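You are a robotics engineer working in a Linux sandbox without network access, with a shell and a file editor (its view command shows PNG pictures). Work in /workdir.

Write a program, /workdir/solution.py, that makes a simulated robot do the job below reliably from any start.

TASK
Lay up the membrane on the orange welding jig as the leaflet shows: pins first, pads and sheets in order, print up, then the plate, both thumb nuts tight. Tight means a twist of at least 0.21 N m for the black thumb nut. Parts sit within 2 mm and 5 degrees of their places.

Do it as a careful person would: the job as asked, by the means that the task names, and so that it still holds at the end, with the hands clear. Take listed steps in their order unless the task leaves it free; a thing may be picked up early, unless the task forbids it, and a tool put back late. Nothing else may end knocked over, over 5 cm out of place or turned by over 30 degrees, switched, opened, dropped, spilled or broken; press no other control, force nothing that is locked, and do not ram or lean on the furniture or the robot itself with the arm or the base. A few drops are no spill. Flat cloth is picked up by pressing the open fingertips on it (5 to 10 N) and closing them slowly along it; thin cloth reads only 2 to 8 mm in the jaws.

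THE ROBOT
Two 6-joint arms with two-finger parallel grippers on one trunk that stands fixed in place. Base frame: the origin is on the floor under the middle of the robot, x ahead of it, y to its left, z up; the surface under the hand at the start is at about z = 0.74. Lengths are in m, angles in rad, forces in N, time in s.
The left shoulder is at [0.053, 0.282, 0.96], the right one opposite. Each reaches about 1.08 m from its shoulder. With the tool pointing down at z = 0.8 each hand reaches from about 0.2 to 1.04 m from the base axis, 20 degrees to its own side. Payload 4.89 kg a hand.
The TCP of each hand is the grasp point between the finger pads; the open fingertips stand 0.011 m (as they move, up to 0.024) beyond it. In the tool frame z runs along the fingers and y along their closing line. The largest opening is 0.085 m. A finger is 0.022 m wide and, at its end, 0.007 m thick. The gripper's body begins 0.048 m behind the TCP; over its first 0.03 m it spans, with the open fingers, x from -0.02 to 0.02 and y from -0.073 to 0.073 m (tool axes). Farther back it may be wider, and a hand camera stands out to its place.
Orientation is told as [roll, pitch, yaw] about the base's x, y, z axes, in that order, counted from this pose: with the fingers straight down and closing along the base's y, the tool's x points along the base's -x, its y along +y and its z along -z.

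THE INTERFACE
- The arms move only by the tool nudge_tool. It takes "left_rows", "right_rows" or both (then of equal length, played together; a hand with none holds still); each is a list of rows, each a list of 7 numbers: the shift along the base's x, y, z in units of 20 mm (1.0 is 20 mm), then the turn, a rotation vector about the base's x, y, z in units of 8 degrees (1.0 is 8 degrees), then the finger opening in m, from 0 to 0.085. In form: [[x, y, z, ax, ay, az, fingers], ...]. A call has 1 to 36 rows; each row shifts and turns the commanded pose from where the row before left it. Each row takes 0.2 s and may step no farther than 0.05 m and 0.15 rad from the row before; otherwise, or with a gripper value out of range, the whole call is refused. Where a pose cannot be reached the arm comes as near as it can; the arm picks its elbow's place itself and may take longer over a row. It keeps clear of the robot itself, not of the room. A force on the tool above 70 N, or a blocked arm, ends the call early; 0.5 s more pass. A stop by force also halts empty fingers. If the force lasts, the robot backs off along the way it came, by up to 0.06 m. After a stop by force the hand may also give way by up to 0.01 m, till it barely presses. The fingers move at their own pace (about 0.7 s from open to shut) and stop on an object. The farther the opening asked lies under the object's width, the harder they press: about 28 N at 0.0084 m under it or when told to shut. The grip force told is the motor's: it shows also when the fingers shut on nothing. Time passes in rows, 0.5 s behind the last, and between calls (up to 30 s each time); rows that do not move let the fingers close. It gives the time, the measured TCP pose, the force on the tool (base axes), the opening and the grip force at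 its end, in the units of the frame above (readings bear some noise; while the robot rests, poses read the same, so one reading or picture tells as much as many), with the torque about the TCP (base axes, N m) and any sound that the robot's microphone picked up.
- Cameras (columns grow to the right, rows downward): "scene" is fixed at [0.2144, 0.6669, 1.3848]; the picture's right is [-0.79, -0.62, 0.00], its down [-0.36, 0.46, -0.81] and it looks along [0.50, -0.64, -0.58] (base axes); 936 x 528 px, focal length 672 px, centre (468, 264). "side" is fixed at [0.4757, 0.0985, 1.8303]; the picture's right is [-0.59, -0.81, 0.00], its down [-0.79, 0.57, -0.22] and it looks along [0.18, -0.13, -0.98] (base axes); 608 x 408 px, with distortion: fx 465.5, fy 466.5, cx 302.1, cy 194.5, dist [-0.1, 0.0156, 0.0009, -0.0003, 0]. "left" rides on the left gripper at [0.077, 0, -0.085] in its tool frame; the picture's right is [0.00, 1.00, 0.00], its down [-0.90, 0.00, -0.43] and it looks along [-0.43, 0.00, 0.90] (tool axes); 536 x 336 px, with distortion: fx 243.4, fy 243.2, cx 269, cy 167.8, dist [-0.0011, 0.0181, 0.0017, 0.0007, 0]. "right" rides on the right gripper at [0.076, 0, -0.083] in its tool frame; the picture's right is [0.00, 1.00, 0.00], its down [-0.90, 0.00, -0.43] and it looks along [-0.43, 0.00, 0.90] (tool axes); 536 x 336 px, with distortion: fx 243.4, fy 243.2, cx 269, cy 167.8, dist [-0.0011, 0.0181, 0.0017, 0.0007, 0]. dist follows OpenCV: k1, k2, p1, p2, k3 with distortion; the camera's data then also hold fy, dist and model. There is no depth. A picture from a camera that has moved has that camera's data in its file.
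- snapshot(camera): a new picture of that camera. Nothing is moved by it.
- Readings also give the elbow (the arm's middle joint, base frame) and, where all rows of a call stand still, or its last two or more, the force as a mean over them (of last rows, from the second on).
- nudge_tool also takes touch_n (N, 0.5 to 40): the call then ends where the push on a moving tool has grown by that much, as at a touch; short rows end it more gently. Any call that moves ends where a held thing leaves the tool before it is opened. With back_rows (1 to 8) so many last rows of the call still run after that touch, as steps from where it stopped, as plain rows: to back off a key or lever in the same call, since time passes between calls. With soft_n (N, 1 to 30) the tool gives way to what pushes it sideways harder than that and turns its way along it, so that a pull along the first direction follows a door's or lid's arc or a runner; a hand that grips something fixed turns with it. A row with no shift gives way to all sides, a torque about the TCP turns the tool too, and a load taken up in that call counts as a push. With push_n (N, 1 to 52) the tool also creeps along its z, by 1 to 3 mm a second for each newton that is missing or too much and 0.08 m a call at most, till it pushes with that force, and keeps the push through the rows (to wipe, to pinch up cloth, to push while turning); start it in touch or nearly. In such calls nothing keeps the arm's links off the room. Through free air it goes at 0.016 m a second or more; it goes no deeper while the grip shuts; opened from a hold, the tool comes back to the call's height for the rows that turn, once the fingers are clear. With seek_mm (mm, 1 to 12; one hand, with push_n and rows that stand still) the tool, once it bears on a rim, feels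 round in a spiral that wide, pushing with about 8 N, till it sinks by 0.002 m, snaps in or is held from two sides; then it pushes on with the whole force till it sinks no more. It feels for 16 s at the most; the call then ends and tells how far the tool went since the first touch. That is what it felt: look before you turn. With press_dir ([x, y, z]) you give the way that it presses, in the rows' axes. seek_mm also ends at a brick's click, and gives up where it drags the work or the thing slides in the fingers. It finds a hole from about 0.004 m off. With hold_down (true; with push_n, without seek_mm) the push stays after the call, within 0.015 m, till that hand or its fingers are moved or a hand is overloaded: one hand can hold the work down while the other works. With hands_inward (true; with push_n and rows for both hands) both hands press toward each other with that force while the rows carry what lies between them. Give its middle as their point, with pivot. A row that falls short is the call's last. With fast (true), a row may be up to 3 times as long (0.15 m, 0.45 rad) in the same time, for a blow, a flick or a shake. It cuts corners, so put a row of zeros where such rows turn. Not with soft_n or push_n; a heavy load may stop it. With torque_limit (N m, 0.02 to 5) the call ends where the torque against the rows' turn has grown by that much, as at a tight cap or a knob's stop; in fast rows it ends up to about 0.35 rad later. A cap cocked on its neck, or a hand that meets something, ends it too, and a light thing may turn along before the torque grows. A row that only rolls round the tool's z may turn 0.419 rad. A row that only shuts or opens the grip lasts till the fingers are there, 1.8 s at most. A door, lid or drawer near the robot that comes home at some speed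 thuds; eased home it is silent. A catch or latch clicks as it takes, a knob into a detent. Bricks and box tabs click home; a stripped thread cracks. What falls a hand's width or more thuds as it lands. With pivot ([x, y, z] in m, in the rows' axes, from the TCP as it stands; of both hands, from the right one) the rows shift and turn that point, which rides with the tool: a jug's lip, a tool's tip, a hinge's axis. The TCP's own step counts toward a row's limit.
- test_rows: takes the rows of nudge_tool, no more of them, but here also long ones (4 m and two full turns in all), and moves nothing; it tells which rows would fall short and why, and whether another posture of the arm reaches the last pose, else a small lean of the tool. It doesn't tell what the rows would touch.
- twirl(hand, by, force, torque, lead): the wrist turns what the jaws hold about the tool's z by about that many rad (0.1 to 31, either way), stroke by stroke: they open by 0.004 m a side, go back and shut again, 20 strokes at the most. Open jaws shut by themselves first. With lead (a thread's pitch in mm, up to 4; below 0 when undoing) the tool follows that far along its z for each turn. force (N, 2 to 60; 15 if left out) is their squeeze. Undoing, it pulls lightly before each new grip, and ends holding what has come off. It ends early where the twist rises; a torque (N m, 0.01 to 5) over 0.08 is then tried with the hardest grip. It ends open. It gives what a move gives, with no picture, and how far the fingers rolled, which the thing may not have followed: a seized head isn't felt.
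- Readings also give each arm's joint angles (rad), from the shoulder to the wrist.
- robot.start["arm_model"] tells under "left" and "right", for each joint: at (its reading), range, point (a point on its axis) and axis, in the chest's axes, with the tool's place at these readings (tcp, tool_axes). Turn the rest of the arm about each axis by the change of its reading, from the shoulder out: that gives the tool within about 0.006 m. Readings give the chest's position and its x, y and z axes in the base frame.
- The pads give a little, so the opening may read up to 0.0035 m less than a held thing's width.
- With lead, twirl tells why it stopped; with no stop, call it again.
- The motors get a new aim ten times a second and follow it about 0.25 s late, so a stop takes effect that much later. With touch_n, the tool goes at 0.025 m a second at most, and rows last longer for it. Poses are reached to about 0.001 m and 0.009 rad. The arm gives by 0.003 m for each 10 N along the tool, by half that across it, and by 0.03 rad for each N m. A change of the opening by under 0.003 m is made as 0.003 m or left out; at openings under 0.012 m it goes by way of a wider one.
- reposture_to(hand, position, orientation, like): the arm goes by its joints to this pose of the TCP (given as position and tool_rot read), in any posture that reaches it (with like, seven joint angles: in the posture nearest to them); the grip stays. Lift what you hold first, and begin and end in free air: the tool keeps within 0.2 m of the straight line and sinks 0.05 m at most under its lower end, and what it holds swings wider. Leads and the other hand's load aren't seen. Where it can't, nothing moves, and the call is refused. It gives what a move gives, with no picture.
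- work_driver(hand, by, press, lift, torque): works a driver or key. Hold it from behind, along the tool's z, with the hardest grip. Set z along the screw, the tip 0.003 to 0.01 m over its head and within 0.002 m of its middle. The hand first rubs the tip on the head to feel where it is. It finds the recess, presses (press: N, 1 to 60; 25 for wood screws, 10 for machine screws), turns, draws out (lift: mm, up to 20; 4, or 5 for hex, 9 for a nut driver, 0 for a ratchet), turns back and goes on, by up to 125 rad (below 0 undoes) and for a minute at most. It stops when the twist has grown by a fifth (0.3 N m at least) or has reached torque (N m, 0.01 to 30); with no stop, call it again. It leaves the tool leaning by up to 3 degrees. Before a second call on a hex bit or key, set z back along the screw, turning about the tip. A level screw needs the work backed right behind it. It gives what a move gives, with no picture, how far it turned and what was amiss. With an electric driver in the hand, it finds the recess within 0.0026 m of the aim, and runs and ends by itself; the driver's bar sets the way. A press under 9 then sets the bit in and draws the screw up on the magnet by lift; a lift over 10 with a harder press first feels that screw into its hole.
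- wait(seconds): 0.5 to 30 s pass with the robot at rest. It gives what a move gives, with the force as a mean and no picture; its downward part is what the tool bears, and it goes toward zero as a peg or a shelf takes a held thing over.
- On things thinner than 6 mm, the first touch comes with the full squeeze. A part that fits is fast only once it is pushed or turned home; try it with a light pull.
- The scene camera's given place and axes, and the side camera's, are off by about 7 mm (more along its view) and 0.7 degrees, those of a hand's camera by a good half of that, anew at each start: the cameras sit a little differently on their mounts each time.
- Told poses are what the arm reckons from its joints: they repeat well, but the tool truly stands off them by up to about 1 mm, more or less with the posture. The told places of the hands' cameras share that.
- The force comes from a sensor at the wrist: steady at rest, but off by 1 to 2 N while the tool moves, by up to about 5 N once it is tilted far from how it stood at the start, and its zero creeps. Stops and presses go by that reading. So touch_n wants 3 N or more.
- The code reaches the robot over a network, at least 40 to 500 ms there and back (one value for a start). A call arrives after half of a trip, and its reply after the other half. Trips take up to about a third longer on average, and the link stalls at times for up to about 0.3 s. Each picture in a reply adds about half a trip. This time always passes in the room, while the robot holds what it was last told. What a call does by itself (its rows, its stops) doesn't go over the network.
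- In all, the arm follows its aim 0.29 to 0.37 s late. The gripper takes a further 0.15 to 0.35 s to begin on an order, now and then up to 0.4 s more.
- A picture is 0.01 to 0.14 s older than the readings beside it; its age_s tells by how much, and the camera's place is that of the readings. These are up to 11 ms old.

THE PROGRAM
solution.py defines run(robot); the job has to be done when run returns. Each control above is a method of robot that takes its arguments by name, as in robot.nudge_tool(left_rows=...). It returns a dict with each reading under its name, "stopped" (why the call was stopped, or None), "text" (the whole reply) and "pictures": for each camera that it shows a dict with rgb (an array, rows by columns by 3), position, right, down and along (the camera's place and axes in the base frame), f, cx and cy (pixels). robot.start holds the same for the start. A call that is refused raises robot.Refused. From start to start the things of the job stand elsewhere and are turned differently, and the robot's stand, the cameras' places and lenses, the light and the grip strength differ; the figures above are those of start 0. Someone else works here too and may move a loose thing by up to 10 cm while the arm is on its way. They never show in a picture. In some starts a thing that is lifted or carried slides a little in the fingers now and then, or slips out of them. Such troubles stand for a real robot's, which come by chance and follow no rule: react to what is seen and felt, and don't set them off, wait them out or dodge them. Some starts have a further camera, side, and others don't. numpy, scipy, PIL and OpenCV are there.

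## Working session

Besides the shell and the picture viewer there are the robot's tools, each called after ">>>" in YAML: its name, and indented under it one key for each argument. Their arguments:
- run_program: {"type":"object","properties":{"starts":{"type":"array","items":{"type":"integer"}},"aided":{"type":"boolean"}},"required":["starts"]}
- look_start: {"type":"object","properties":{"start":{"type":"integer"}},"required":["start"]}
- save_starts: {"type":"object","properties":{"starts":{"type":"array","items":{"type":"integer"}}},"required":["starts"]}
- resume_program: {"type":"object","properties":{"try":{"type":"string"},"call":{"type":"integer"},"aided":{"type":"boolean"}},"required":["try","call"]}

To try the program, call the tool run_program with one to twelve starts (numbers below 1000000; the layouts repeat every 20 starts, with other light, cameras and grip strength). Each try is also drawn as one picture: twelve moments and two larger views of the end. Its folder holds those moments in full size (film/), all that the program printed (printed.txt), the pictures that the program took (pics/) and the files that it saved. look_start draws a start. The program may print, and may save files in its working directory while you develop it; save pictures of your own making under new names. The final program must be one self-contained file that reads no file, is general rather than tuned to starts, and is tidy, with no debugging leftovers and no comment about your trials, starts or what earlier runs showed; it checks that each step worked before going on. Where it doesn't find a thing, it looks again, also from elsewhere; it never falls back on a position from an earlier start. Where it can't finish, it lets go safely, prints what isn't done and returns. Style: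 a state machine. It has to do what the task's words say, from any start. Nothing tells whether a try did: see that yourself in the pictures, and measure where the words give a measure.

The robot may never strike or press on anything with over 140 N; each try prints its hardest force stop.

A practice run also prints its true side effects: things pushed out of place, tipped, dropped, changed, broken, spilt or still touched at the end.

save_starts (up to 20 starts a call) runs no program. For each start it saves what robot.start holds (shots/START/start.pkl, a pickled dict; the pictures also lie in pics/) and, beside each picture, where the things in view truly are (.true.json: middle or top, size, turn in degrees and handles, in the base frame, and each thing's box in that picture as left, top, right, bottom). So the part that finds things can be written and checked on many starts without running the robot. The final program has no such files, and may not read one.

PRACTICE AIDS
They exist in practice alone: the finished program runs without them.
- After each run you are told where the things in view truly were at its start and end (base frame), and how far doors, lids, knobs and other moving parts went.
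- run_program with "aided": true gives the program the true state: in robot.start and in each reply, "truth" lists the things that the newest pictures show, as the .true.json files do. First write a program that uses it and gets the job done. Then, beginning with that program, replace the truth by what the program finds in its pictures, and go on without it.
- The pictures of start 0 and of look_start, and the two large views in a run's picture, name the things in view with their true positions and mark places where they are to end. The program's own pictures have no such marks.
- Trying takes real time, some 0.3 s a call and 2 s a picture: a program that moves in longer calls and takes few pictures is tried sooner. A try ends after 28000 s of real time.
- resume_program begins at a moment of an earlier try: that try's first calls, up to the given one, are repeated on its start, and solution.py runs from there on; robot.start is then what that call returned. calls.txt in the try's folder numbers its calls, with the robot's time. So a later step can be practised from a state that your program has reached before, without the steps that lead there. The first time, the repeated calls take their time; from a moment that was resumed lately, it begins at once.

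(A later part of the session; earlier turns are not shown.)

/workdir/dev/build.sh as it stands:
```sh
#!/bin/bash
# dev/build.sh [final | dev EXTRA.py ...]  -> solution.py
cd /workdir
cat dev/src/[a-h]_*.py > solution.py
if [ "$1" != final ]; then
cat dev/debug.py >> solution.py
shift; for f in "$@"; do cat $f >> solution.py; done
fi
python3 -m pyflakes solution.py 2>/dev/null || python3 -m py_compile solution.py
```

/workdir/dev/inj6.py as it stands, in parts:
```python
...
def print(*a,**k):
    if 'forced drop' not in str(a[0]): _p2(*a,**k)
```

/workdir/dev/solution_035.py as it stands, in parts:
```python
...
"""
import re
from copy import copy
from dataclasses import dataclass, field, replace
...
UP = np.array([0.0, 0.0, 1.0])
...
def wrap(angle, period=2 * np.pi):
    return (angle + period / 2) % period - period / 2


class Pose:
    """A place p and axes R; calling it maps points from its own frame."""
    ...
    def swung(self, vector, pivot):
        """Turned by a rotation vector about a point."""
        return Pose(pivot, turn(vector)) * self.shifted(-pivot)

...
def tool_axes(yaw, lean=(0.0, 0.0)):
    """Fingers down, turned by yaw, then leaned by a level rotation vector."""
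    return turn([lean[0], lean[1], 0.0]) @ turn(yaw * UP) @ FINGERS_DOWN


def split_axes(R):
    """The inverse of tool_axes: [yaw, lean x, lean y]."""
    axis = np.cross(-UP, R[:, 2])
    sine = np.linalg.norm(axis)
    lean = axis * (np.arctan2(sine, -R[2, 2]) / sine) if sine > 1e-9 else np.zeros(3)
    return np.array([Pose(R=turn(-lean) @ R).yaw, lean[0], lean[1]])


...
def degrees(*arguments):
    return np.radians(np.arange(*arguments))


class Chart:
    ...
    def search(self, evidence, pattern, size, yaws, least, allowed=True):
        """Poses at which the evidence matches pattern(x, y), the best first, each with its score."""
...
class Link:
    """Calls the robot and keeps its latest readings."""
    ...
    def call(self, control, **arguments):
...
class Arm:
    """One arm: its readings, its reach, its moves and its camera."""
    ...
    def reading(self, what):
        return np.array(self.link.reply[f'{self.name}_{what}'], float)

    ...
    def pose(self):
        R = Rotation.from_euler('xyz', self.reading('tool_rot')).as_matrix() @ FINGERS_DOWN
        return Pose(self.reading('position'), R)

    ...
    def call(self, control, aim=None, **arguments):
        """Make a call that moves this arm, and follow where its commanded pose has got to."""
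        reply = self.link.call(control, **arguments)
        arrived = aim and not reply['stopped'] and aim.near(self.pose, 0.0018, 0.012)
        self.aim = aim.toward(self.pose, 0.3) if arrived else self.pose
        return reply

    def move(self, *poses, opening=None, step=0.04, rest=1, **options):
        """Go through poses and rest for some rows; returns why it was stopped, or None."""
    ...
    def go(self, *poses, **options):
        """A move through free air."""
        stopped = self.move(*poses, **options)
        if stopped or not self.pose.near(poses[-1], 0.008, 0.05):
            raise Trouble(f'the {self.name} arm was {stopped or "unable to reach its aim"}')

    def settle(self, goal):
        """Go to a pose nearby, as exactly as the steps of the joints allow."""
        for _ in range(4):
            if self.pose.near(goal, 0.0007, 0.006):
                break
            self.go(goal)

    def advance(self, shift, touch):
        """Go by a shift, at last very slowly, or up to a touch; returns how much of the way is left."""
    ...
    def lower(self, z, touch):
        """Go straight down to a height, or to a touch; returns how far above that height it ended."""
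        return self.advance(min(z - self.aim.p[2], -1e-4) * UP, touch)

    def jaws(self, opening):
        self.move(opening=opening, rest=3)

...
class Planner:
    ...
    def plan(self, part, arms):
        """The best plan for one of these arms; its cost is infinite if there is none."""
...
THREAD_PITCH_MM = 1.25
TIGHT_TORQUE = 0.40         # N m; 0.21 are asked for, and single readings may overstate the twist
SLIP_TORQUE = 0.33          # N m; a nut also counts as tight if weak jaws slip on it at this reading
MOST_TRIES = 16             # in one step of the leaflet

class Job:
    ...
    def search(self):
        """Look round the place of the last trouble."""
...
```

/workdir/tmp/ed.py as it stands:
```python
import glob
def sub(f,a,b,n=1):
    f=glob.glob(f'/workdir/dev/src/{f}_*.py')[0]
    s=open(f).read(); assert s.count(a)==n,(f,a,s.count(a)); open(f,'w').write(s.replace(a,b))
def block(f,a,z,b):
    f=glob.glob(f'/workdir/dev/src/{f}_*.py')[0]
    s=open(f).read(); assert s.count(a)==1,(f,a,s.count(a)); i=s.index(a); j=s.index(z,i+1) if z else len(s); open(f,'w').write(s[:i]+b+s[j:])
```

>>> resume_program:
  try: "036_start242"
  call: 353

```text
start 242: the program ran to its end; ended at 786 s after 3 calls; force stops 0; side effects: none; picture: runs/037_start242/film.png
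truly, at the start (base frame, m): silicone pad middle [0.682, 0.264, 0.769], turned -89.0 degrees; green circuit sheet middle [0.764, -0.328, 0.768], turned -91.0 degrees; yellow spacer sheet middle [0.764, 0.26, 0.768], turned -89.0 degrees; white circuit sheet middle [0.6, -0.326, 0.768], turned -91.0 degrees; blue face sheet middle [0.6, 0.262, 0.768], turned -89.0 degrees; silicone pad middle [0.682, -0.33, 0.769], turned -91.0 degrees; pressure plate middle [0.795, -0.028, 0.744], turned -96.0 degrees; register pin middle [0.702, 0.048, 0.754], turned -34.0 degrees; register pin middle [0.73, -0.033, 0.758], turned -90.0 degrees; register pin middle [0.73, -0.075, 0.758], turned -90.0 degrees; black thumb nut middle [0.696, 0.1, 0.749], turned -16.0 degrees; black thumb nut middle [0.866, -0.348, 0.749], turned -119.0 degrees; keycap middle [0.715, 0.473, 0.751], turned -88.0 degrees; keycap middle [0.664, 0.472, 0.751], turned -91.0 degrees; keycap middle [0.763, 0.471, 0.751], turned -88.0 degrees; keycap middle [0.617, 0.47, 0.751], turned -85.0 degrees
truly, at the end (base frame, m): silicone pad middle [0.62, -0.032, 0.769], turned -90.0 degrees; green circuit sheet middle [0.62, -0.033, 0.771], turned -90.0 degrees; yellow spacer sheet middle [0.62, -0.033, 0.772], turned -90.0 degrees; white circuit sheet middle [0.62, -0.033, 0.773], turned -90.0 degrees; blue face sheet middle [0.62, -0.033, 0.774], turned -90.0 degrees; silicone pad middle [0.62, -0.033, 0.776], turned -90.0 degrees; pressure plate middle [0.62, -0.033, 0.782], turned -90.0 degrees; register pin middle [0.632, 0.049, 0.771], turned -45.0 degrees; register pin middle [0.62, -0.115, 0.77], turned -131.0 degrees; register pin middle [0.608, 0.049, 0.77], turned -79.0 degrees; black thumb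 nut middle [0.62, 0.075, 0.794], turned 63.0 degrees; black thumb nut middle [0.866, -0.348, 0.749], turned -119.0 degrees; keycap middle [0.617, 0.47, 0.751], turned -85.0 degrees; keycap middle [0.615, 0.524, 0.751], turned -91.0 degrees; keycap middle [0.615, 0.574, 0.751], turned -93.0 degrees; keycap middle [0.664, 0.472, 0.751], turned -91.0 degrees
right [0.6203, 0.0755, 0.8228] 0.0292 18.5
661 [0.6202, 0.0753, 0.8193] [-0.002, -0.002, -2.096] [0.02, 0.06, 0.02] 0.0444 ['fingers rolled: 19.373', 'strokes: 7'] []
724 [0.6201, 0.0755, 0.8171] [0.003, 0.0, -2.086] [0.03, 0.01, 0.0] 0.0444 ['fingers rolled: 15.708', 'strokes: 6'] []
786 [0.6201, 0.0754, 0.8162] [-0.002, 0.007, 2.328] [0.06, 0.03, -0.01] 0.0436 ['fingers rolled: 8.151', 'strokes: 7', 'stopped: the twist at the wrist rose to the torque asked for'] []
```

```bash
cd /workdir && cat > solution.py <<'E'
def run(robot):
    s=robot.start; hand=min(('left','right'),key=lambda h:s[h+'_position'][2]); print(hand,s[hand+'_position'],s[hand+'_gripper_width'],s[hand+'_gripper_force'])
    for k in range(7):
        r=robot.twirl(hand=hand,by=31,lead=1.25,torque=0.40)
        print(round(r['time_s']),r[hand+'_position'],r[hand+'_tool_rot'],r[hand+'_wrist_torque'],r[hand+'_gripper_width'],[l for l in r['text'].split('\n') if not l.startswith(('left_','right_','chest','time_s','truth'))])
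E
```

```text
(no output)
```

>>> resume_program:
  try: "036_start242"
  call: 355

```text
start 242: the program ran to its end; ended at 1108 s after 7 calls; force stops 0; side effects: none; picture: runs/038_start242/film.png
truly, at the start (base frame, m): silicone pad middle [0.682, 0.264, 0.769], turned -89.0 degrees; green circuit sheet middle [0.764, -0.328, 0.768], turned -91.0 degrees; yellow spacer sheet middle [0.764, 0.26, 0.768], turned -89.0 degrees; white circuit sheet middle [0.6, -0.326, 0.768], turned -91.0 degrees; blue face sheet middle [0.6, 0.262, 0.768], turned -89.0 degrees; silicone pad middle [0.682, -0.33, 0.769], turned -91.0 degrees; pressure plate middle [0.795, -0.028, 0.744], turned -96.0 degrees; register pin middle [0.702, 0.048, 0.754], turned -34.0 degrees; register pin middle [0.73, -0.033, 0.758], turned -90.0 degrees; register pin middle [0.73, -0.075, 0.758], turned -90.0 degrees; black thumb nut middle [0.696, 0.1, 0.749], turned -16.0 degrees; black thumb nut middle [0.866, -0.348, 0.749], turned -119.0 degrees; keycap middle [0.715, 0.473, 0.751], turned -88.0 degrees; keycap middle [0.664, 0.472, 0.751], turned -91.0 degrees; keycap middle [0.763, 0.471, 0.751], turned -88.0 degrees; keycap middle [0.617, 0.47, 0.751], turned -85.0 degrees
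truly, at the end (base frame, m): silicone pad middle [0.62, -0.033, 0.769], turned -90.0 degrees; green circuit sheet middle [0.62, -0.033, 0.771], turned -90.0 degrees; yellow spacer sheet middle [0.62, -0.033, 0.772], turned -90.0 degrees; white circuit sheet middle [0.62, -0.033, 0.773], turned -90.0 degrees; blue face sheet middle [0.62, -0.033, 0.774], turned -90.0 degrees; silicone pad middle [0.62, -0.033, 0.776], turned -90.0 degrees; pressure plate middle [0.62, -0.033, 0.782], turned -90.0 degrees; register pin middle [0.608, 0.049, 0.77], turned -79.0 degrees; black thumb nut middle [0.62, 0.075, 0.794], turned 53.0 degrees; black thumb nut middle [0.866, -0.348, 0.749], turned -119.0 degrees; keycap middle [0.617, 0.47, 0.751], turned -85.0 degrees; keycap middle [0.615, 0.524, 0.751], turned -91.0 degrees; keycap middle [0.615, 0.574, 0.751], turned -93.0 degrees; keycap middle [0.664, 0.472, 0.751], turned -91.0 degrees; keycap middle [0.666, 0.523, 0.751], turned -94.0 degrees; keycap middle [0.616, 0.623, 0.751], turned -90.0 degrees
right [0.6197, 0.0756, 0.8172] 0.0444 0.2
790 [0.6197, 0.0743, 0.8161] [-0.004, -0.005, -2.096] [0.03, 0.05, 0.02] 0.044 ['fingers rolled: 12.566', 'strokes: 6']
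857 [0.6206, 0.0736, 0.8159] [-0.002, 0.009, -1.32] [0.02, 0.09, 0.01] 0.0452 ['fingers rolled: 8.639', 'strokes: 7']
931 [0.62, 0.0753, 0.8142] [0.004, 0.009, -1.991] [0.03, 0.04, 0.01] 0.0436 ['fingers rolled: 16.406', 'strokes: 7']
996 [0.6203, 0.0753, 0.8134] [-0.004, 0.003, -1.377] [0.13, 0.05, 0.01] 0.0444 ['fingers rolled: 8.796', 'strokes: 7']
1009 [0.6203, 0.0755, 0.8134] [-0.002, 0.003, -1.417] [0.13, 0.13, 0.03] 0.0444 ['fingers rolled: 0.0', 'strokes: 2', 'stopped: the twist at the wrist rose to the torque asked for']
1068 [0.6201, 0.0753, 0.81] [0.0, 0.012, -2.073] [0.07, 0.1, 0.03] 0.0444 ['fingers rolled: 13.265', 'strokes: 5']
1108 [0.6201, 0.0752, 0.8098] [0.004, 0.003, -0.967] [0.13, 0.09, 0.02] 0.044 ['fingers rolled: 5.184', 'strokes: 4', 'stopped: the twist at the wrist rose to the torque asked for']
```

```bash
cd /workdir && cat > tmp/gf.py <<'E'
import glob,re,numpy as np
out={}
for f in sorted(glob.glob('/workdir/runs/0[123]*/log.txt')):
    L=open(f).read().split('\n'); s=int(f.split('start')[1].split('/')[0])
    for h in 'lr':
        sh=[float(m[1]) for l in L if (m:=re.match(rf'   \d+ {h} nudge.* w=0.0 ([\d.]+)',l))]
        nu=[float(m[1]) for l in L if (m:=re.match(rf'   \d+ {h} nudge.* w=0.02[89]\d* ([\d.]+)',l)) and float(m[1])>5]
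        tw=[re.sub(r'.*fingers rolled: ','',l).replace(' | strokes: ','/').replace(' | stopped: the twist at the wrist rose to the torque asked for','R')[:60] for l in L if f' {h} twirl' in l and "'torque': 0.4" in l]
        if sh: out[(s,h)]=(np.median(sh),np.median(nu) if nu else 0,tw)
v=np.array([x[0] for x in out.values()]); print(len(v),np.percentile(v,[0,5,10,25,50,75,100]))
for k,x in sorted(out.items(),key=lambda kv:kv[1][0]):
    if x[2] and x[0]<21: print(k,x)
E
tmp/py tmp/gf.py; grep -h "slip" runs/*/log.txt runs/*/printed.txt | cut -c1-50,200-420 | head -8
```

```text
132 [14.8   15.955 16.615 19.575 23.85  28.425 35.2  ]
(224, 'r') (np.float64(16.75), np.float64(21.05), ['19.373/7', '15.708/6', '2.269/4R'])
(224, 'l') (np.float64(17.6), np.float64(21.0), ['16.93/6', '15.708/6', '4.887/4R'])
(217, 'r') (np.float64(18.3), np.float64(17.7), ['19.548/7', '15.708/6', '2.251/4R', '19.373/7', '15.708/6', '7.278/6', '2.112/4R'])
(214, 'l') (np.float64(20.0), np.float64(19.4), ['17.104/6', '15.708/6', '5.655/4R'])
(214, 'r') (np.float64(20.1), np.float64(18.9), ['19.548/7', '15.708/6', '3.421/4R'])
(219, 'l') (np.float64(20.7), np.float64(17.75), ['17.279/7', '15.708/6', '7.802/8R', '16.93/6', '15.708/6', '5.306/4R'])
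   1233 l twirl n=0 {'hand': 'left', 'by': 6, 'lea.286 | strokes: 5 | stopped: it turns too hard, or the strokes slip, at about 0.61 N m
1.2 55.0 fingers rolled: 2.286 | strokes: 5 | stop
```

```bash
cd /workdir && cat dev/solution_035.py > solution.py && cat >> solution.py <<'E'

def run(robot):
    arm=Arm(Link(robot),'left'); ax=tool_axes(-np.pi/2)
    for y in (0.075,-0.141):
        arm.go(Pose((0.62,y,0.90),ax),opening=0.0)
        arm.go(Pose((0.62,y+0.008,0.845),ax)); arm.lower(0.822,4.0); print('top',arm.pose.p[2]-0.0243)
        arm.go(Pose((0.62,y,0.86),ax)); arm.jaws(0.045); arm.go(Pose((0.62,y,0.8165),ax)); arm.jaws(0.018)
        for k in range(6):
            arm.move(arm.aim.swung(-np.radians(1.0)*UP,arm.aim.p),rest=3)
            print(round(np.degrees(split_axes(arm.pose.R)[0]),1),arm.reading('wrist_torque')[2],end=' | ')
        print(); arm.jaws(0.045); arm.go(Pose((0.62,y,0.90),ax))
E
```

```text
(no output)
```

>>> resume_program:
  try: "036_start248"
  call: 527

```text
start 248: the program ran to its end; ended at 1366 s after 30 calls; force stops 0; side effects: none; picture: runs/039_start248/film.png
truly, at the start (base frame, m): silicone pad middle [0.682, 0.264, 0.769], turned -89.0 degrees; green circuit sheet middle [0.764, -0.328, 0.768], turned -91.0 degrees; yellow spacer sheet middle [0.764, 0.26, 0.768], turned -89.0 degrees; white circuit sheet middle [0.6, -0.326, 0.768], turned -91.0 degrees; blue face sheet middle [0.6, 0.262, 0.768], turned -89.0 degrees; silicone pad middle [0.682, -0.33, 0.769], turned -91.0 degrees; pressure plate middle [0.79, -0.014, 0.744], turned -87.0 degrees; register pin middle [0.693, 0.052, 0.745], turned 93.0 degrees; register pin middle [0.73, -0.033, 0.758], turned -90.0 degrees; register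 pin middle [0.73, -0.075, 0.758], turned -90.0 degrees; black thumb nut middle [0.723, 0.097, 0.749], turned -99.0 degrees; black thumb nut middle [0.486, -0.292, 0.749], turned -158.0 degrees; keycap middle [0.617, 0.47, 0.751], turned -85.0 degrees; keycap middle [0.664, 0.472, 0.751], turned -91.0 degrees; keycap middle [0.715, 0.473, 0.751], turned -88.0 degrees; keycap middle [0.763, 0.471, 0.751], turned -88.0 degrees
truly, at the end (base frame, m): silicone pad middle [0.62, -0.033, 0.77], turned -90.0 degrees; green circuit sheet middle [0.62, -0.033, 0.772], turned -90.0 degrees; yellow spacer sheet middle [0.62, -0.033, 0.773], turned -90.0 degrees; white circuit sheet middle [0.62, -0.033, 0.774], turned -90.0 degrees; blue face sheet middle [0.62, -0.033, 0.775], turned -90.0 degrees; silicone pad middle [0.619, -0.033, 0.777], turned -90.0 degrees; pressure plate middle [0.619, -0.033, 0.782], turned -90.0 degrees; register pin middle [0.608, 0.049, 0.771], turned 82.0 degrees; register pin middle [0.632, 0.049, 0.771], turned -32.0 degrees; register pin middle [0.62, -0.115, 0.771], turned -56.0 degrees; black thumb nut middle [0.62, 0.075, 0.795], turned -171.0 degrees; black thumb nut middle [0.62, -0.141, 0.794], turned 174.0 degrees; leaflet middle [0.957, -0.044, 0.873], turned -92.0 degrees
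top 0.8033
-91.0 -0.09 | -92.3 -0.12 | -93.1 -0.04 | -94.2 0.02 | -94.8 0.09 | -95.8 0.1 | 
top 0.8024
-90.6 0.18 | -92.0 0.21 | -92.8 0.18 | -93.7 0.11 | -95.0 0.17 | -95.7 0.19 |
```

```bash
cd /workdir && cat dev/solution_035.py > solution.py && cat >> solution.py <<'E'

def run(robot):
    arm=Arm(Link(robot),'left'); ax=tool_axes(-np.pi/2)
    for y in (0.025,-0.033,-0.091):
        arm.go(Pose((0.62,y,0.86),ax),opening=0.0)
        arm.go(Pose((0.62,y,0.825),ax)); arm.lower(0.805,4.0); print('plate top at',y,round(arm.pose.p[2]-0.0243,4),arm.reading('wrist_force')[2]); arm.go(Pose((0.62,y,0.86),ax))
    for y in (0.075,-0.141):
        arm.go(Pose((0.62,y,0.86),ax)); arm.jaws(0.045); arm.go(Pose((0.62,y,0.8165),ax)); print('zero',arm.link.call('wait',seconds=1)['left_wrist_torque'][2]); arm.jaws(0.018)
        for k in range(12):
            arm.move(arm.aim.swung(-np.radians(2.5)*UP,arm.aim.p),rest=3)
            r=robot.snapshot(camera='left'); t=[t['yaw'] for t in r['truth'] if 'nut' in t['name'] and abs(t['centre'][1]-y)<0.01]
            print(round(np.degrees(split_axes(arm.pose.R)[0])),arm.reading('wrist_torque')[2],t,end=' | ')
        print(); arm.jaws(0.045); arm.go(Pose((0.62,y,0.90),ax))
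E
```

```text
(no output)
```

>>> resume_program:
  try: "036_start248"
  call: 527
  aided: true

```text
start 248: the program ran to its end; ended at 1408 s after 74 calls; force stops 0; side effects: none; picture: runs/040_start248/film.png
truly, at the start (base frame, m): silicone pad middle [0.682, 0.264, 0.769], turned -89.0 degrees; green circuit sheet middle [0.764, -0.328, 0.768], turned -91.0 degrees; yellow spacer sheet middle [0.764, 0.26, 0.768], turned -89.0 degrees; white circuit sheet middle [0.6, -0.326, 0.768], turned -91.0 degrees; blue face sheet middle [0.6, 0.262, 0.768], turned -89.0 degrees; silicone pad middle [0.682, -0.33, 0.769], turned -91.0 degrees; pressure plate middle [0.79, -0.014, 0.744], turned -87.0 degrees; register pin middle [0.693, 0.052, 0.745], turned 93.0 degrees; register pin middle [0.73, -0.033, 0.758], turned -90.0 degrees; register pin middle [0.73, -0.075, 0.758], turned -90.0 degrees; black thumb nut middle [0.723, 0.097, 0.749], turned -99.0 degrees; black thumb nut middle [0.486, -0.292, 0.749], turned -158.0 degrees; keycap middle [0.617, 0.47, 0.751], turned -85.0 degrees; keycap middle [0.664, 0.472, 0.751], turned -91.0 degrees; keycap middle [0.715, 0.473, 0.751], turned -88.0 degrees; keycap middle [0.763, 0.471, 0.751], turned -88.0 degrees
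truly, at the end (base frame, m): silicone pad middle [0.62, -0.033, 0.77], turned -90.0 degrees; yellow spacer sheet middle [0.62, -0.033, 0.773], turned -90.0 degrees; white circuit sheet middle [0.62, -0.033, 0.774], turned -90.0 degrees; blue face sheet middle [0.62, -0.033, 0.775], turned -90.0 degrees; silicone pad middle [0.619, -0.033, 0.777], turned -90.0 degrees; pressure plate middle [0.619, -0.033, 0.782], turned -90.0 degrees; register pin middle [0.62, -0.115, 0.771], turned -56.0 degrees; black thumb nut middle [0.62, -0.141, 0.794], turned 171.0 degrees; leaflet middle [0.957, -0.044, 0.873], turned -92.0 degrees
plate top at 0.025 0.7859 1.3
plate top at -0.033 0.7856 1.8
plate top at -0.091 0.7855 1.5
zero -0.01
-92 -0.11 [-171.0] | -95 0.0 [-171.0] | -97 0.18 [-171.0] | -99 0.19 [-172.0] | -102 0.27 [-173.0] | -105 0.19 [-173.0] | -107 0.18 [-173.0] | -110 0.11 [-174.0] | -112 0.14 [-174.0] | -115 0.07 [-174.0] | -117 0.0 [-174.0] | -120 -0.06 [-174.0] | 
zero 0.01
-92 0.16 [177.0] | -94 0.12 [176.0] | -97 0.18 [176.0] | -100 0.17 [175.0] | -102 0.05 [175.0] | -105 0.06 [175.0] | -107 0.05 [175.0] | -110 0.11 [175.0] | -112 0.2 [174.0] | -115 0.32 [173.0] | -117 0.27 [172.0] | -120 0.3 [171.0] |
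```

```bash
cd /workdir; ls -d runs/02[3-5]*; for d in runs/02[3-5]*; do echo "== $d"; sed -n '/^def run/,$p' $d/solution.py | tail -28 | cut -c1-220; cut -c1-260 $d/printed.txt | head -40; done | head -150
```

```text
runs/023_start201
runs/024_start201
runs/025_start201
== runs/023_start201
        return r
    g.__name__=name; setattr(Job,name,g)
for _n in 'find_jig calibrate survey search choose find_edge slide inspect pick set_down insert_pin check_pin carry_layer lay_layer check_layer start_nut tighten check_nut next_step recover put_back release finish'.split
def print(*a,**k):
    if k or not str(a[0]).startswith('Step'): _print(f"[{_ST['job'].step}]",*(str(x)[:110] for x in a),**k)
def run(robot):
    job=Job(robot); _DROP['rng']=np.random.default_rng(int(robot.start['pictures']['scene']['rgb'].astype(int).sum())%100000)
    try: job.run()
    finally:
        pickle.dump(dict(shots=_SH,jigs={a.name:(a.jig.p,a.jig.R) for a in job.arms if a.jig}),open('data.pkl','wb'))
        _print('steps',job.step,'t',round(job.link.reply['time_s']),'cpu',round(_time.process_time()),'injected',_DROP['n'])

def run(robot):
    link=Link(robot); np.set_printoptions(precision=3,suppress=True)
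    for name,y,sense in (('left',0.125,-1),('right',-0.091,-1),('left',0.125,1),('right',-0.091,1)):
        arm=Arm(link,name); home=arm.pose
        p=np.array([0.57,y,0.8155])
        arm.go(Pose(p+0.06*UP,tool_axes(0)),opening=0.046); arm.go(Pose(p,tool_axes(0)),step=0.01); arm.jaws(0.018); arm.move(rest=3)
        t0=arm.reading('wrist_torque')[2]; out=[]
        for k in range(1,13):
            arm.move(Pose(p,tool_axes(sense*np.radians(1.0*k))),rest=4)
            t=arm.reading('wrist_torque')[2]-t0
            link.call('snapshot',camera='scene')
            T=[q for q in link.reply.get('truth',[]) if 'nut' in q['name'] and abs(q['centre'][1]-y)<0.01]
            out.append((round(np.degrees(split_axes(arm.pose.R)[0]),1),round(float(t),2),T and T[0]['yaw']))
            if abs(t)>0.42: break
        _print(name,sense,arm.width,[tuple(map(lambda v: v if isinstance(v,list) else float(v),o)) for o in out])
        arm.jaws(0.046); arm.go(Pose(p+0.08*UP,tool_axes(0))); arm.go(home)
left -1 0.0293 [(-0.6, 0.0, 63.0), (-1.8, 0.16, 63.0), (-2.7, 0.07, 63.0), (-4.0, -0.03, 63.0), (-4.9, -0.02, 62.0), (-5.9, 0.0, 62.0), (-7.0, 0.08, 62.0), (-8.1, 0.04, 62.0), (-9.1, -0.01, 62.0), (-10.0, -0.09, 62.0), (-10.9, 0.1, 62.0), (-11.7, 0.13, 62.0)]
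right -1 0.0296 [(-0.7, 0.08, 109.0), (-1.7, 0.02, 108.0), (-2.7, 0.16, 107.0), (-3.8, 0.12, 106.0), (-4.8, 0.04, 105.0), (-5.8, 0.11, 104.0), (-6.8, 0.02, 104.0), (-7.9, 0.1, 103.0), (-9.1, 0.06, 103.0), (-10.1, 0.1, 102.0), (-11.2, -0.05, 102.0), (-11.8, -0.
left 1 0.0296 [(0.7, -0.2, 62.0), (1.6, -0.34, 63.0), (2.9, -0.18, 63.0), (3.8, -0.19, 63.0), (4.9, -0.39, 64.0), (5.8, -0.18, 64.0), (7.2, -0.14, 64.0), (8.1, -0.33, 65.0), (9.0, -0.26, 65.0), (10.0, -0.12, 65.0), (11.1, -0.14, 65.0), (12.1, -0.19, 65.0)]
right 1 0.0293 [(0.9, -0.1, 103.0), (1.7, -0.25, 103.0), (2.9, -0.08, 105.0), (4.1, -0.21, 106.0), (4.8, -0.28, 106.0), (6.1, -0.23, 107.0), (6.9, -0.26, 108.0), (8.3, -0.02, 109.0), (8.9, -0.15, 110.0), (10.2, -0.08, 111.0), (11.0, -0.11, 112.0), (11.9, -0.14
== runs/024_start201
        pickle.dump(dict(shots=_SH,jigs={a.name:(a.jig.p,a.jig.R) for a in job.arms if a.jig}),open('data.pkl','wb'))
        _print('steps',job.step,'t',round(job.link.reply['time_s']),'cpu',round(_time.process_time()),'injected',_DROP['n'])

def run(robot):
    link=Link(robot); np.set_printoptions(precision=3,suppress=True)
    def yaw(y):
        link.call('snapshot',camera='scene')
        T=[q for q in link.reply.get('truth',[]) if 'nut' in q['name'] and abs(q['centre'][1]-y)<0.01]
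        return T and T[0]['yaw']
    def tell(r): return ' | '.join(l for l in r['text'].split('\n') if not l.startswith(('left_','right_','chest','time_s','truth')) and 'joints allow' not in l)[:200]
    # left: ever higher torques
    arm=Arm(link,'left'); y=0.125; home=arm.pose; p=np.array([0.57,y,0.8155])
    arm.go(Pose(p+0.06*UP,tool_axes(0)),opening=0.046); arm.go(Pose(p,tool_axes(0)),step=0.01)
    _print('left yaw',yaw(y))
    for t in (0.21,0.3,0.3,0.3,0.35,0.4,0.5,0.6,0.8,1.2):
        r=arm.call('twirl',hand='left',by=6,lead=1.25,torque=t); _print(t,yaw(y),tell(r))
    arm.jaws(0.046); arm.go(Pose(p+0.08*UP,tool_axes(0))); arm.go(home)
    # right: back and forth with readings
    arm=Arm(link,'right'); y=-0.091; p=np.array([0.5697,y+0.0004,0.8155])
    arm.go(Pose(p+0.06*UP,tool_axes(0)),opening=0.046); arm.go(Pose(p,tool_axes(np.radians(-5))),step=0.01); arm.move(rest=3); t0=arm.reading('wrist_torque')[2]
    arm.jaws(0.018); a=-5
    for sense,n in ((1,8),(-1,11)):
        for k in range(n):
            ts=[]
            for j in range(8):
                a+=sense*2; arm.move(Pose(p,tool_axes(np.radians(a))),rest=0); ts.append(arm.reading('wrist_torque')[2]-t0)
            _print(a,yaw(y),round(np.mean(ts),3),round(np.std(ts),3),arm.width)
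    arm.jaws(0.046); arm.go(Pose(p+0.08*UP,tool_axes(0)))
left yaw 63.0
0.21 69.0 fingers rolled: 0.0 | strokes: 2 | stopped: the twist at the wrist rose to the torque asked for
0.3 66.0 fingers rolled: 0.0 | strokes: 2 | stopped: the twist at the wrist rose to the torque asked for
0.3 62.0 fingers rolled: 0.0 | strokes: 2 | stopped: the twist at the wrist rose to the torque asked for
0.3 60.0 fingers rolled: 0.0 | strokes: 2 | stopped: the twist at the wrist rose to the torque asked for
0.35 57.0 fingers rolled: 0.0 | strokes: 2 | stopped: the twist at the wrist rose to the torque asked for
0.4 55.0 fingers rolled: 0.0 | strokes: 2 | stopped: the twist at the wrist rose to the torque asked for
0.5 53.0 fingers rolled: 2.478 | strokes: 5 | stopped: the twist at the wrist rose to the torque asked for
0.6 55.0 fingers rolled: 3.508 | strokes: 5 | stopped: the twist at the wrist rose to the torque asked for
0.8 53.0 fingers rolled: 3.526 | strokes: 5 | stopped: the twist at the wrist rose to the torque asked for
1.2 55.0 fingers rolled: 2.286 | strokes: 5 | stopped: it turns too hard, or the strokes slip, at about 0.61 N m
11 116.0 -0.197 0.056 0.0289
27 131.0 -0.112 0.067 0.0293
43 147.0 -0.058 0.016 0.0293
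59 163.0 -0.041 0.009 0.0293
75 179.0 -0.038 0.004 0.0293
91 -165.0 -0.038 0.008 0.0289
107 -149.0 -0.038 0.01 0.0289
123 -132.0 -0.044 0.009 0.0289
107 -149.0 0.028 0.004 0.0289
91 -165.0 0.028 0.008 0.0289
75 179.0 0.025 0.009 0.0289
59 164.0 0.029 0.008 0.0289
43 148.0 0.025 0.007 0.0289
27 132.0 0.053 0.024 0.0289
11 117.0 0.165 0.067 0.0289
-5 103.0 0.382 0.075 0.0293
-21 97.0 0.454 0.059 0.03
-37 97.0 0.239 0.066 0.0293
-53 95.0 0.446 0.068 0.03
== runs/025_start201
        return [q for q in link.reply.get('truth',[]) if 'nut' in q['name']]
    def yaw(y):
        T=[q for q in nuts() if abs(q['centre'][1]-y)<0.01]
        return T[0]['yaw'] if T else np.nan
    def tell(r): return ' | '.join(l for l in r['text'].split('\n') if not l.startswith(('left_','right_','chest','time_s','truth')) and 'joints allow' not in l)[:200]
    N=sorted(nuts(),key=lambda q:-q['centre'][1])
    for name,q in zip(('left','right'),N):
        arm=Arm(link,name); home=arm.pose; x,y,_=q['centre']; p=np.array([x,y,0.8155]); y0=q['yaw']
        rel=lambda: round(float(np.degrees(wrap(np.radians(y0-yaw(y))))))
        arm.go(Pose(p+0.06*UP,tool_axes(0)),opening=0.046); arm.go(Pose(p,tool_axes(0)),step=0.01)
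        ends={0.3:[],0.4:[],0.5:[]}
        for k in range(21):
            t=(0.3,0.4,0.5)[k%3]
            arm.jaws(0.046); arm.go(Pose(p,tool_axes(rng.uniform(-.5,.5)))); arm.jaws(0.018)
            a=split_axes(arm.aim.R)[0]; arm.move(Pose(p,tool_axes(a+rng.uniform(1.0,2.0))))
            if k%2: arm.jaws(0.046)
            r=arm.call('twirl',hand=name,by=31,lead=1.25,torque=t); ends[t].append(rel()); _log(t,ends[t][-1],tell(r))
            if 'rose to' not in r['text']: _print(t,tell(r))
        _print(name,'further than the job left it, degrees',ends)
        arm.jaws(0.046); arm.go(Pose(p,tool_axes(0))); t0=arm.reading('wrist_torque')[2]; arm.jaws(0.018); a=70
        arm.move(Pose(p,tool_axes(np.radians(a)))); arm.jaws(0.046); arm.jaws(0.018); out=[]
        for k in range(22):
            ts=[]
            for j in range(8):
                a-=0.5 if k>3 else 1; arm.move(Pose(p,tool_axes(np.radians(a))),rest=0); ts.append(arm.reading('wrist_torque')[2]-t0)
            out.append((rel(),round(float(np.mean(ts)),2)))
        _print(name,'curve',out,arm.reading('gripper_force'))
        arm.jaws(0.046); arm.go(Pose(p+0.08*UP,tool_axes(0))); arm.go(home)
left further than the job left it, degrees {0.3: [3, -4, 8, -7, 9, -7, 9], 0.4: [8, 9, 1, 9, 0, 8, 1], 0.5: [8, 12, 10, 11, 13, 4, 9]}
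left curve [(-42, 0.03), (-35, 0.04), (-27, 0.07), (-20, 0.1), (-17, 0.13), (-13, 0.18), (-10, 0.2), (-6, 0.24), (-3, 0.3), (0, 0.33), (3, 0.39), (5, 0.38), (7, 0.36), (8, 0.34), (9, 0.32), (10, 0.29), (11, 0.23), (11, 0.13), (11, 0.15), (12, 0.33), (14, 0.41)
Traceback (most recent call last):
  File "solution.py", line 2080, in run
    arm.jaws(0.046); arm.go(Pose(p+0.08*UP,tool_axes(0))); arm.go(home)
                     ~~~~~~^^^^^^^^^^^^^^^^^^^^^^^^^^^^^^
  File "solution.py", line 1196, in go
    raise Trouble(f'the {self.name} arm was {stopped or "unable to reach its aim"}')
<run_path>.Trouble: the left arm was unable to reach its aim
```

```bash
cd /workdir && cat > tmp/probe_twist.py <<'E'

def run(robot):
    link=Link(robot)
    def nuts():
        link.call('snapshot',camera='scene'); return [q for q in link.reply.get('truth',[]) if 'nut' in q['name']]
    N=sorted(nuts(),key=lambda q:-q['centre'][1])
    for name,q in zip(('left','right'),N):
        arm=Arm(link,name); home=arm.pose; x,y,_=q['centre']; y+=0.0003; p=np.array([x,y,0.8160]); y0=q['yaw']
        def rel():
            link.call('snapshot',camera=name); T=[q for q in link.reply.get('truth',[]) if 'nut' in q['name'] and abs(q['centre'][1]-y)<0.01]
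            return round(float(np.degrees(wrap(np.radians(y0-T[0]['yaw']))))) if T else None
        arm.go(Pose(p+0.06*UP,tool_axes(0)),opening=0.046); arm.go(Pose(p,tool_axes(0)),step=0.01); arm.move(rest=3); t0=arm.reading('wrist_torque')[2]
        arm.jaws(0.018); a=80
        arm.move(Pose(p,tool_axes(np.radians(a)))); arm.jaws(0.046); arm.jaws(0.018); out=[]
        for k in range(16):
            ts=[]
            for j in range(6):
                a-=1; arm.move(Pose(p,tool_axes(np.radians(a))),rest=0); ts.append(arm.reading('wrist_torque')[2]-t0)
            out.append((rel(),round(float(np.mean(ts)),2)))
        print(name,q['centre'],'degrees past where the job left it, mean twist',out)
        arm.jaws(0.046); arm.move(Pose(p+0.08*UP,tool_axes(0))); arm.move(home)
E
cat dev/solution_035.py tmp/probe_twist.py > solution.py; tail -1 runs/036_start240/calls.txt runs/036_start242/calls.txt
```

```text
tail: option used in invalid context -- 1
```

>>> resume_program:
  try: "036_start248"
  call: 527
  aided: true

```text
start 248: the program ran to its end; ended at 1447 s after 123 calls; force stops 0; side effects: none; picture: runs/041_start248/film.png
truly, at the start (base frame, m): silicone pad middle [0.682, 0.264, 0.769], turned -89.0 degrees; green circuit sheet middle [0.764, -0.328, 0.768], turned -91.0 degrees; yellow spacer sheet middle [0.764, 0.26, 0.768], turned -89.0 degrees; white circuit sheet middle [0.6, -0.326, 0.768], turned -91.0 degrees; blue face sheet middle [0.6, 0.262, 0.768], turned -89.0 degrees; silicone pad middle [0.682, -0.33, 0.769], turned -91.0 degrees; pressure plate middle [0.79, -0.014, 0.744], turned -87.0 degrees; register pin middle [0.693, 0.052, 0.745], turned 93.0 degrees; register pin middle [0.73, -0.033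, 0.758], turned -90.0 degrees; register pin middle [0.73, -0.075, 0.758], turned -90.0 degrees; black thumb nut middle [0.723, 0.097, 0.749], turned -99.0 degrees; black thumb nut middle [0.486, -0.292, 0.749], turned -158.0 degrees; keycap middle [0.617, 0.47, 0.751], turned -85.0 degrees; keycap middle [0.664, 0.472, 0.751], turned -91.0 degrees; keycap middle [0.715, 0.473, 0.751], turned -88.0 degrees; keycap middle [0.763, 0.471, 0.751], turned -88.0 degrees
truly, at the end (base frame, m): silicone pad middle [0.62, -0.033, 0.77], turned -90.0 degrees; green circuit sheet middle [0.62, -0.032, 0.772], turned -90.0 degrees; yellow spacer sheet middle [0.619, -0.033, 0.773], turned -90.0 degrees; white circuit sheet middle [0.62, -0.033, 0.774], turned -90.0 degrees; silicone pad middle [0.619, -0.033, 0.777], turned -90.0 degrees; pressure plate middle [0.619, -0.033, 0.782], turned -90.0 degrees; register pin middle [0.62, -0.115, 0.771], turned -56.0 degrees; black thumb nut middle [0.62, -0.141, 0.794], turned 165.0 degrees; keycap middle [0.617, 0.47, 0.751], turned -85.0 degrees; keycap middle [0.615, 0.524, 0.751], turned -91.0 degrees; keycap middle [0.615, 0.574, 0.751], turned -93.0 degrees; keycap middle [0.664, 0.472, 0.751], turned -91.0 degrees; keycap middle [0.666, 0.523, 0.751], turned -94.0 degrees; keycap middle [0.616, 0.623, 0.751], turned -90.0 degrees; keycap middle [0.663, 0.571, 0.751], turned -85.0 degrees; keycap middle [0.715, 0.473, 0.751], turned -88.0 degrees
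left [0.62, -0.141, 0.794] degrees past where the job left it, mean twist [(-61, 0.04), (-55, 0.04), (-50, 0.01), (-44, 0.02), (-38, 0.03), (-32, 0.03), (-26, 0.04), (-21, 0.09), (-15, 0.14), (-9, 0.19), (-4, 0.24), (1, 0.33), (5, 0.37), (9, 0.34), (11, 0.24), (12, 0.21)]
```

>>> resume_program:
  try: "036_start242"
  call: 415
  aided: true

```text
start 242: the program ran to its end; ended at 1475 s after 245 calls; force stops 0; side effects: none; picture: runs/042_start242/film.png
truly, at the start (base frame, m): silicone pad middle [0.682, 0.264, 0.769], turned -89.0 degrees; green circuit sheet middle [0.764, -0.328, 0.768], turned -91.0 degrees; yellow spacer sheet middle [0.764, 0.26, 0.768], turned -89.0 degrees; white circuit sheet middle [0.6, -0.326, 0.768], turned -91.0 degrees; blue face sheet middle [0.6, 0.262, 0.768], turned -89.0 degrees; silicone pad middle [0.682, -0.33, 0.769], turned -91.0 degrees; pressure plate middle [0.795, -0.028, 0.744], turned -96.0 degrees; register pin middle [0.702, 0.048, 0.754], turned -34.0 degrees; register pin middle [0.73, -0.033, 0.758], turned -90.0 degrees; register pin middle [0.73, -0.075, 0.758], turned -90.0 degrees; black thumb nut middle [0.696, 0.1, 0.749], turned -16.0 degrees; black thumb nut middle [0.866, -0.348, 0.749], turned -119.0 degrees; keycap middle [0.715, 0.473, 0.751], turned -88.0 degrees; keycap middle [0.664, 0.472, 0.751], turned -91.0 degrees; keycap middle [0.763, 0.471, 0.751], turned -88.0 degrees; keycap middle [0.617, 0.47, 0.751], turned -85.0 degrees
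truly, at the end (base frame, m): silicone pad middle [0.62, -0.032, 0.769], turned -90.0 degrees; green circuit sheet middle [0.62, -0.033, 0.771], turned -90.0 degrees; yellow spacer sheet middle [0.62, -0.033, 0.772], turned -90.0 degrees; white circuit sheet middle [0.62, -0.033, 0.773], turned -90.0 degrees; blue face sheet middle [0.62, -0.033, 0.774], turned -90.0 degrees; silicone pad middle [0.62, -0.033, 0.776], turned -90.0 degrees; pressure plate middle [0.62, -0.033, 0.782], turned -90.0 degrees; register pin middle [0.608, 0.049, 0.77], turned -79.0 degrees; black thumb nut middle [0.62, 0.075, 0.794], turned 60.0 degrees; black thumb nut middle [0.62, -0.141, 0.794], turned -30.0 degrees; keycap middle [0.617, 0.47, 0.751], turned -85.0 degrees; keycap middle [0.615, 0.524, 0.751], turned -91.0 degrees; keycap middle [0.615, 0.574, 0.751], turned -93.0 degrees; keycap middle [0.664, 0.472, 0.751], turned -91.0 degrees; keycap middle [0.666, 0.523, 0.751], turned -94.0 degrees; keycap middle [0.616, 0.623, 0.751], turned -90.0 degrees
left [0.62, 0.075, 0.794] degrees past where the job left it, mean twist [(-27, 0.06), (-22, 0.09), (-17, 0.13), (-12, 0.18), (-7, 0.27), (-3, 0.33), (-3, 0.25), (-2, 0.19), (-2, 0.15), (-2, 0.06), (-1, 0.23), (-1, 0.3), (0, 0.21), (0, 0.16), (0, 0.08), (0, 0.14)]
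right [0.62, -0.141, 0.794] degrees past where the job left it, mean twist [(-62, 0.03), (-57, 0.03), (-51, 0.02), (-46, 0.03), (-40, 0.02), (-34, 0.04), (-28, 0.06), (-22, 0.08), (-16, 0.13), (-11, 0.19), (-6, 0.27), (-5, 0.26), (-5, 0.19), (-5, 0.14), (-5, 0.07), (-4, 0.13)]
```

>>> resume_program:
  try: "036_start240"
  call: 427
  aided: true

```text
start 240: the program ran to its end; ended at 1600 s after 245 calls; force stops 0; side effects: none; picture: runs/043_start240/film.png
truly, at the start (base frame, m): silicone pad middle [0.782, 0.314, 0.769], turned -89.0 degrees; green circuit sheet middle [0.864, -0.278, 0.768], turned -91.0 degrees; yellow spacer sheet middle [0.864, 0.31, 0.768], turned -89.0 degrees; white circuit sheet middle [0.7, -0.276, 0.768], turned -91.0 degrees; blue face sheet middle [0.7, 0.312, 0.768], turned -89.0 degrees; silicone pad middle [0.782, -0.28, 0.769], turned -91.0 degrees; pressure plate middle [0.91, 0.017, 0.744], turned -91.0 degrees; register pin middle [0.862, 0.147, 0.754], turned -52.0 degrees; register pin middle [0.852, 0.022, 0.754], turned 87.0 degrees; register pin middle [0.804, -0.079, 0.754], turned 32.0 degrees; black thumb nut middle [0.809, 0.148, 0.749], turned 126.0 degrees; black thumb nut middle [0.595, 0.034, 0.749], turned -117.0 degrees; keycap middle [0.717, 0.52, 0.751], turned -85.0 degrees; keycap middle [0.764, 0.522, 0.751], turned -91.0 degrees; keycap middle [0.815, 0.523, 0.751], turned -88.0 degrees; keycap middle [0.715, 0.574, 0.751], turned -91.0 degrees
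truly, at the end (base frame, m): silicone pad middle [0.72, 0.018, 0.769], turned -90.0 degrees; green circuit sheet middle [0.72, 0.017, 0.771], turned -90.0 degrees; yellow spacer sheet middle [0.72, 0.017, 0.772], turned -90.0 degrees; white circuit sheet middle [0.72, 0.017, 0.773], turned -90.0 degrees; blue face sheet middle [0.72, 0.017, 0.774], turned -90.0 degrees; silicone pad middle [0.72, 0.017, 0.776], turned -90.0 degrees; pressure plate middle [0.72, 0.017, 0.782], turned -90.0 degrees; register pin middle [0.732, 0.099, 0.77], turned -52.0 degrees; register pin middle [0.708, 0.099, 0.77], turned 135.0 degrees; register pin middle [0.72, -0.065, 0.77], turned 91.0 degrees; black thumb nut middle [0.72, 0.125, 0.794], turned 32.0 degrees; black thumb nut middle [0.72, -0.091, 0.794], turned 155.0 degrees; keycap middle [0.717, 0.52, 0.751], turned -85.0 degrees; keycap middle [0.715, 0.574, 0.751], turned -91.0 degrees; keycap middle [0.715, 0.624, 0.751], turned -93.0 degrees; keycap middle [0.764, 0.522, 0.751], turned -91.0 degrees
left [0.72, 0.125, 0.794] degrees past where the job left it, mean twist [(-57, 0.01), (-51, 0.01), (-45, 0.02), (-39, 0.02), (-34, 0.03), (-28, 0.03), (-22, 0.05), (-17, 0.11), (-11, 0.16), (-7, 0.27), (-4, 0.32), (-3, 0.26), (-2, 0.18), (-2, 0.12), (-2, 0.03), (-1, 0.24)]
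right [0.72, -0.091, 0.794] degrees past where the job left it, mean twist [(0, 0.25), (0, 0.19), (0, 0.11), (0, 0.07), (1, 0.29), (2, 0.26), (2, 0.21), (2, 0.16), (2, 0.06), (3, 0.21), (4, 0.28), (4, 0.23), (4, 0.16), (4, 0.08), (4, 0.1), (5, 0.31)]
```

```bash
cd /workdir && sed -e "s/    N=sorted(nuts.*/    N=[dict(centre=[0.62,0.075,0.795],yaw=-171.0)]/" tmp/probe_twist.py > tmp/probe_twist2.py && cat dev/solution_035.py tmp/probe_twist2.py > solution.py
cat > tmp/ed51.py <<'E'
from ed import *
sub('a','import re\n','')
sub('h',"""TIGHT_TORQUE = 0.40         # N m; 0.21 are asked for, and single readings may overstate the twist
SLIP_TORQUE = 0.33          # N m; a nut also counts as tight if weak jaws slip on it at this reading
""","""# N m, for one twirl after another: well over the 0.21 asked for, as single readings may overstate the twist,
# and less once the nut must be down, as weak jaws slip over its lobes.
TIGHT_TORQUES = (0.36, 0.36, 0.36, 0.32, 0.28, 0.26)
""")
sub('h',"""        for _ in range(4):
            self.tries += 1
            reply = plan.arm.call('twirl', hand=plan.arm.name, by=31, lead=THREAD_PITCH_MM, torque=TIGHT_TORQUE)
            slip = re.search(r'slip, at about (\\d+\\.?\\d*) N m', reply['text'])
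            if 'rose to the torque' in reply['text'] or slip and float(slip[1]) >= SLIP_TORQUE:
""","""        for torque in TIGHT_TORQUES:
            self.tries += 1
            reply = plan.arm.call('twirl', hand=plan.arm.name, by=31, lead=THREAD_PITCH_MM, torque=torque)
            if 'rose to the torque' in reply['text']:
""")
E
cd tmp && ./py ed51.py; cd ..; grep -n "\bre\." dev/src/*.py
```

```text
(no output)
```

>>> resume_program:
  try: "036_start248"
  call: 527
  aided: true

```text
start 248: the program ran to its end; ended at 1446 s after 122 calls; force stops 0; side effects: none; picture: runs/044_start248/film.png
truly, at the start (base frame, m): silicone pad middle [0.682, 0.264, 0.769], turned -89.0 degrees; green circuit sheet middle [0.764, -0.328, 0.768], turned -91.0 degrees; yellow spacer sheet middle [0.764, 0.26, 0.768], turned -89.0 degrees; white circuit sheet middle [0.6, -0.326, 0.768], turned -91.0 degrees; blue face sheet middle [0.6, 0.262, 0.768], turned -89.0 degrees; silicone pad middle [0.682, -0.33, 0.769], turned -91.0 degrees; pressure plate middle [0.79, -0.014, 0.744], turned -87.0 degrees; register pin middle [0.693, 0.052, 0.745], turned 93.0 degrees; register pin middle [0.73, -0.033, 0.758], turned -90.0 degrees; register pin middle [0.73, -0.075, 0.758], turned -90.0 degrees; black thumb nut middle [0.723, 0.097, 0.749], turned -99.0 degrees; black thumb nut middle [0.486, -0.292, 0.749], turned -158.0 degrees; keycap middle [0.617, 0.47, 0.751], turned -85.0 degrees; keycap middle [0.664, 0.472, 0.751], turned -91.0 degrees; keycap middle [0.715, 0.473, 0.751], turned -88.0 degrees; keycap middle [0.763, 0.471, 0.751], turned -88.0 degrees
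truly, at the end (base frame, m): silicone pad middle [0.62, -0.033, 0.77], turned -90.0 degrees; green circuit sheet middle [0.62, -0.033, 0.772], turned -90.0 degrees; yellow spacer sheet middle [0.62, -0.033, 0.773], turned -90.0 degrees; white circuit sheet middle [0.62, -0.033, 0.774], turned -90.0 degrees; blue face sheet middle [0.62, -0.033, 0.775], turned -90.0 degrees; silicone pad middle [0.619, -0.033, 0.777], turned -90.0 degrees; pressure plate middle [0.619, -0.033, 0.782], turned -90.0 degrees; register pin middle [0.608, 0.049, 0.771], turned 81.0 degrees; black thumb nut middle [0.62, 0.075, 0.795], turned -175.0 degrees; black thumb nut middle [0.62, -0.141, 0.794], turned 177.0 degrees; keycap middle [0.617, 0.47, 0.751], turned -85.0 degrees; keycap middle [0.615, 0.524, 0.751], turned -91.0 degrees; keycap middle [0.615, 0.574, 0.751], turned -93.0 degrees; keycap middle [0.664, 0.472, 0.751], turned -91.0 degrees; keycap middle [0.666, 0.523, 0.751], turned -94.0 degrees; keycap middle [0.616, 0.623, 0.751], turned -90.0 degrees
left [0.62, 0.075, 0.795] degrees past where the job left it, mean twist [(-48, 0.03), (-42, 0.03), (-36, 0.04), (-31, 0.06), (-25, 0.08), (-20, 0.1), (-15, 0.2), (-10, 0.29), (-5, 0.35), (-2, 0.36), (0, 0.26), (2, 0.2), (2, 0.06), (1, -0.03), (2, 0.14), (4, 0.28)]
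```

```bash
cd /workdir && dev/build.sh final && diff dev/solution_035.py solution.py; tail -5 solution.py; awk 'length>120' solution.py | wc -l
```

```text
7d6
< import re
1573,1574c1572,1574
< TIGHT_TORQUE = 0.40         # N m; 0.21 are asked for, and single readings may overstate the twist
< SLIP_TORQUE = 0.33          # N m; a nut also counts as tight if weak jaws slip on it at this reading
---
> # N m, for one twirl after another: well over the 0.21 asked for, as single readings may overstate the twist,
> # and less once the nut must be down, as weak jaws slip over its lobes.
> TIGHT_TORQUES = (0.36, 0.36, 0.36, 0.32, 0.28, 0.26)
1991c1991
<         for _ in range(4):
---
>         for torque in TIGHT_TORQUES:
1993,1995c1993,1994
<             reply = plan.arm.call('twirl', hand=plan.arm.name, by=31, lead=THREAD_PITCH_MM, torque=TIGHT_TORQUE)
<             slip = re.search(r'slip, at about (\d+\.?\d*) N m', reply['text'])
<             if 'rose to the torque' in reply['text'] or slip and float(slip[1]) >= SLIP_TORQUE:
---
>             reply = plan.arm.call('twirl', hand=plan.arm.name, by=31, lead=THREAD_PITCH_MM, torque=torque)
>             if 'rose to the torque' in reply['text']:
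        return None


def run(robot):
    Job(robot).run()
0
```

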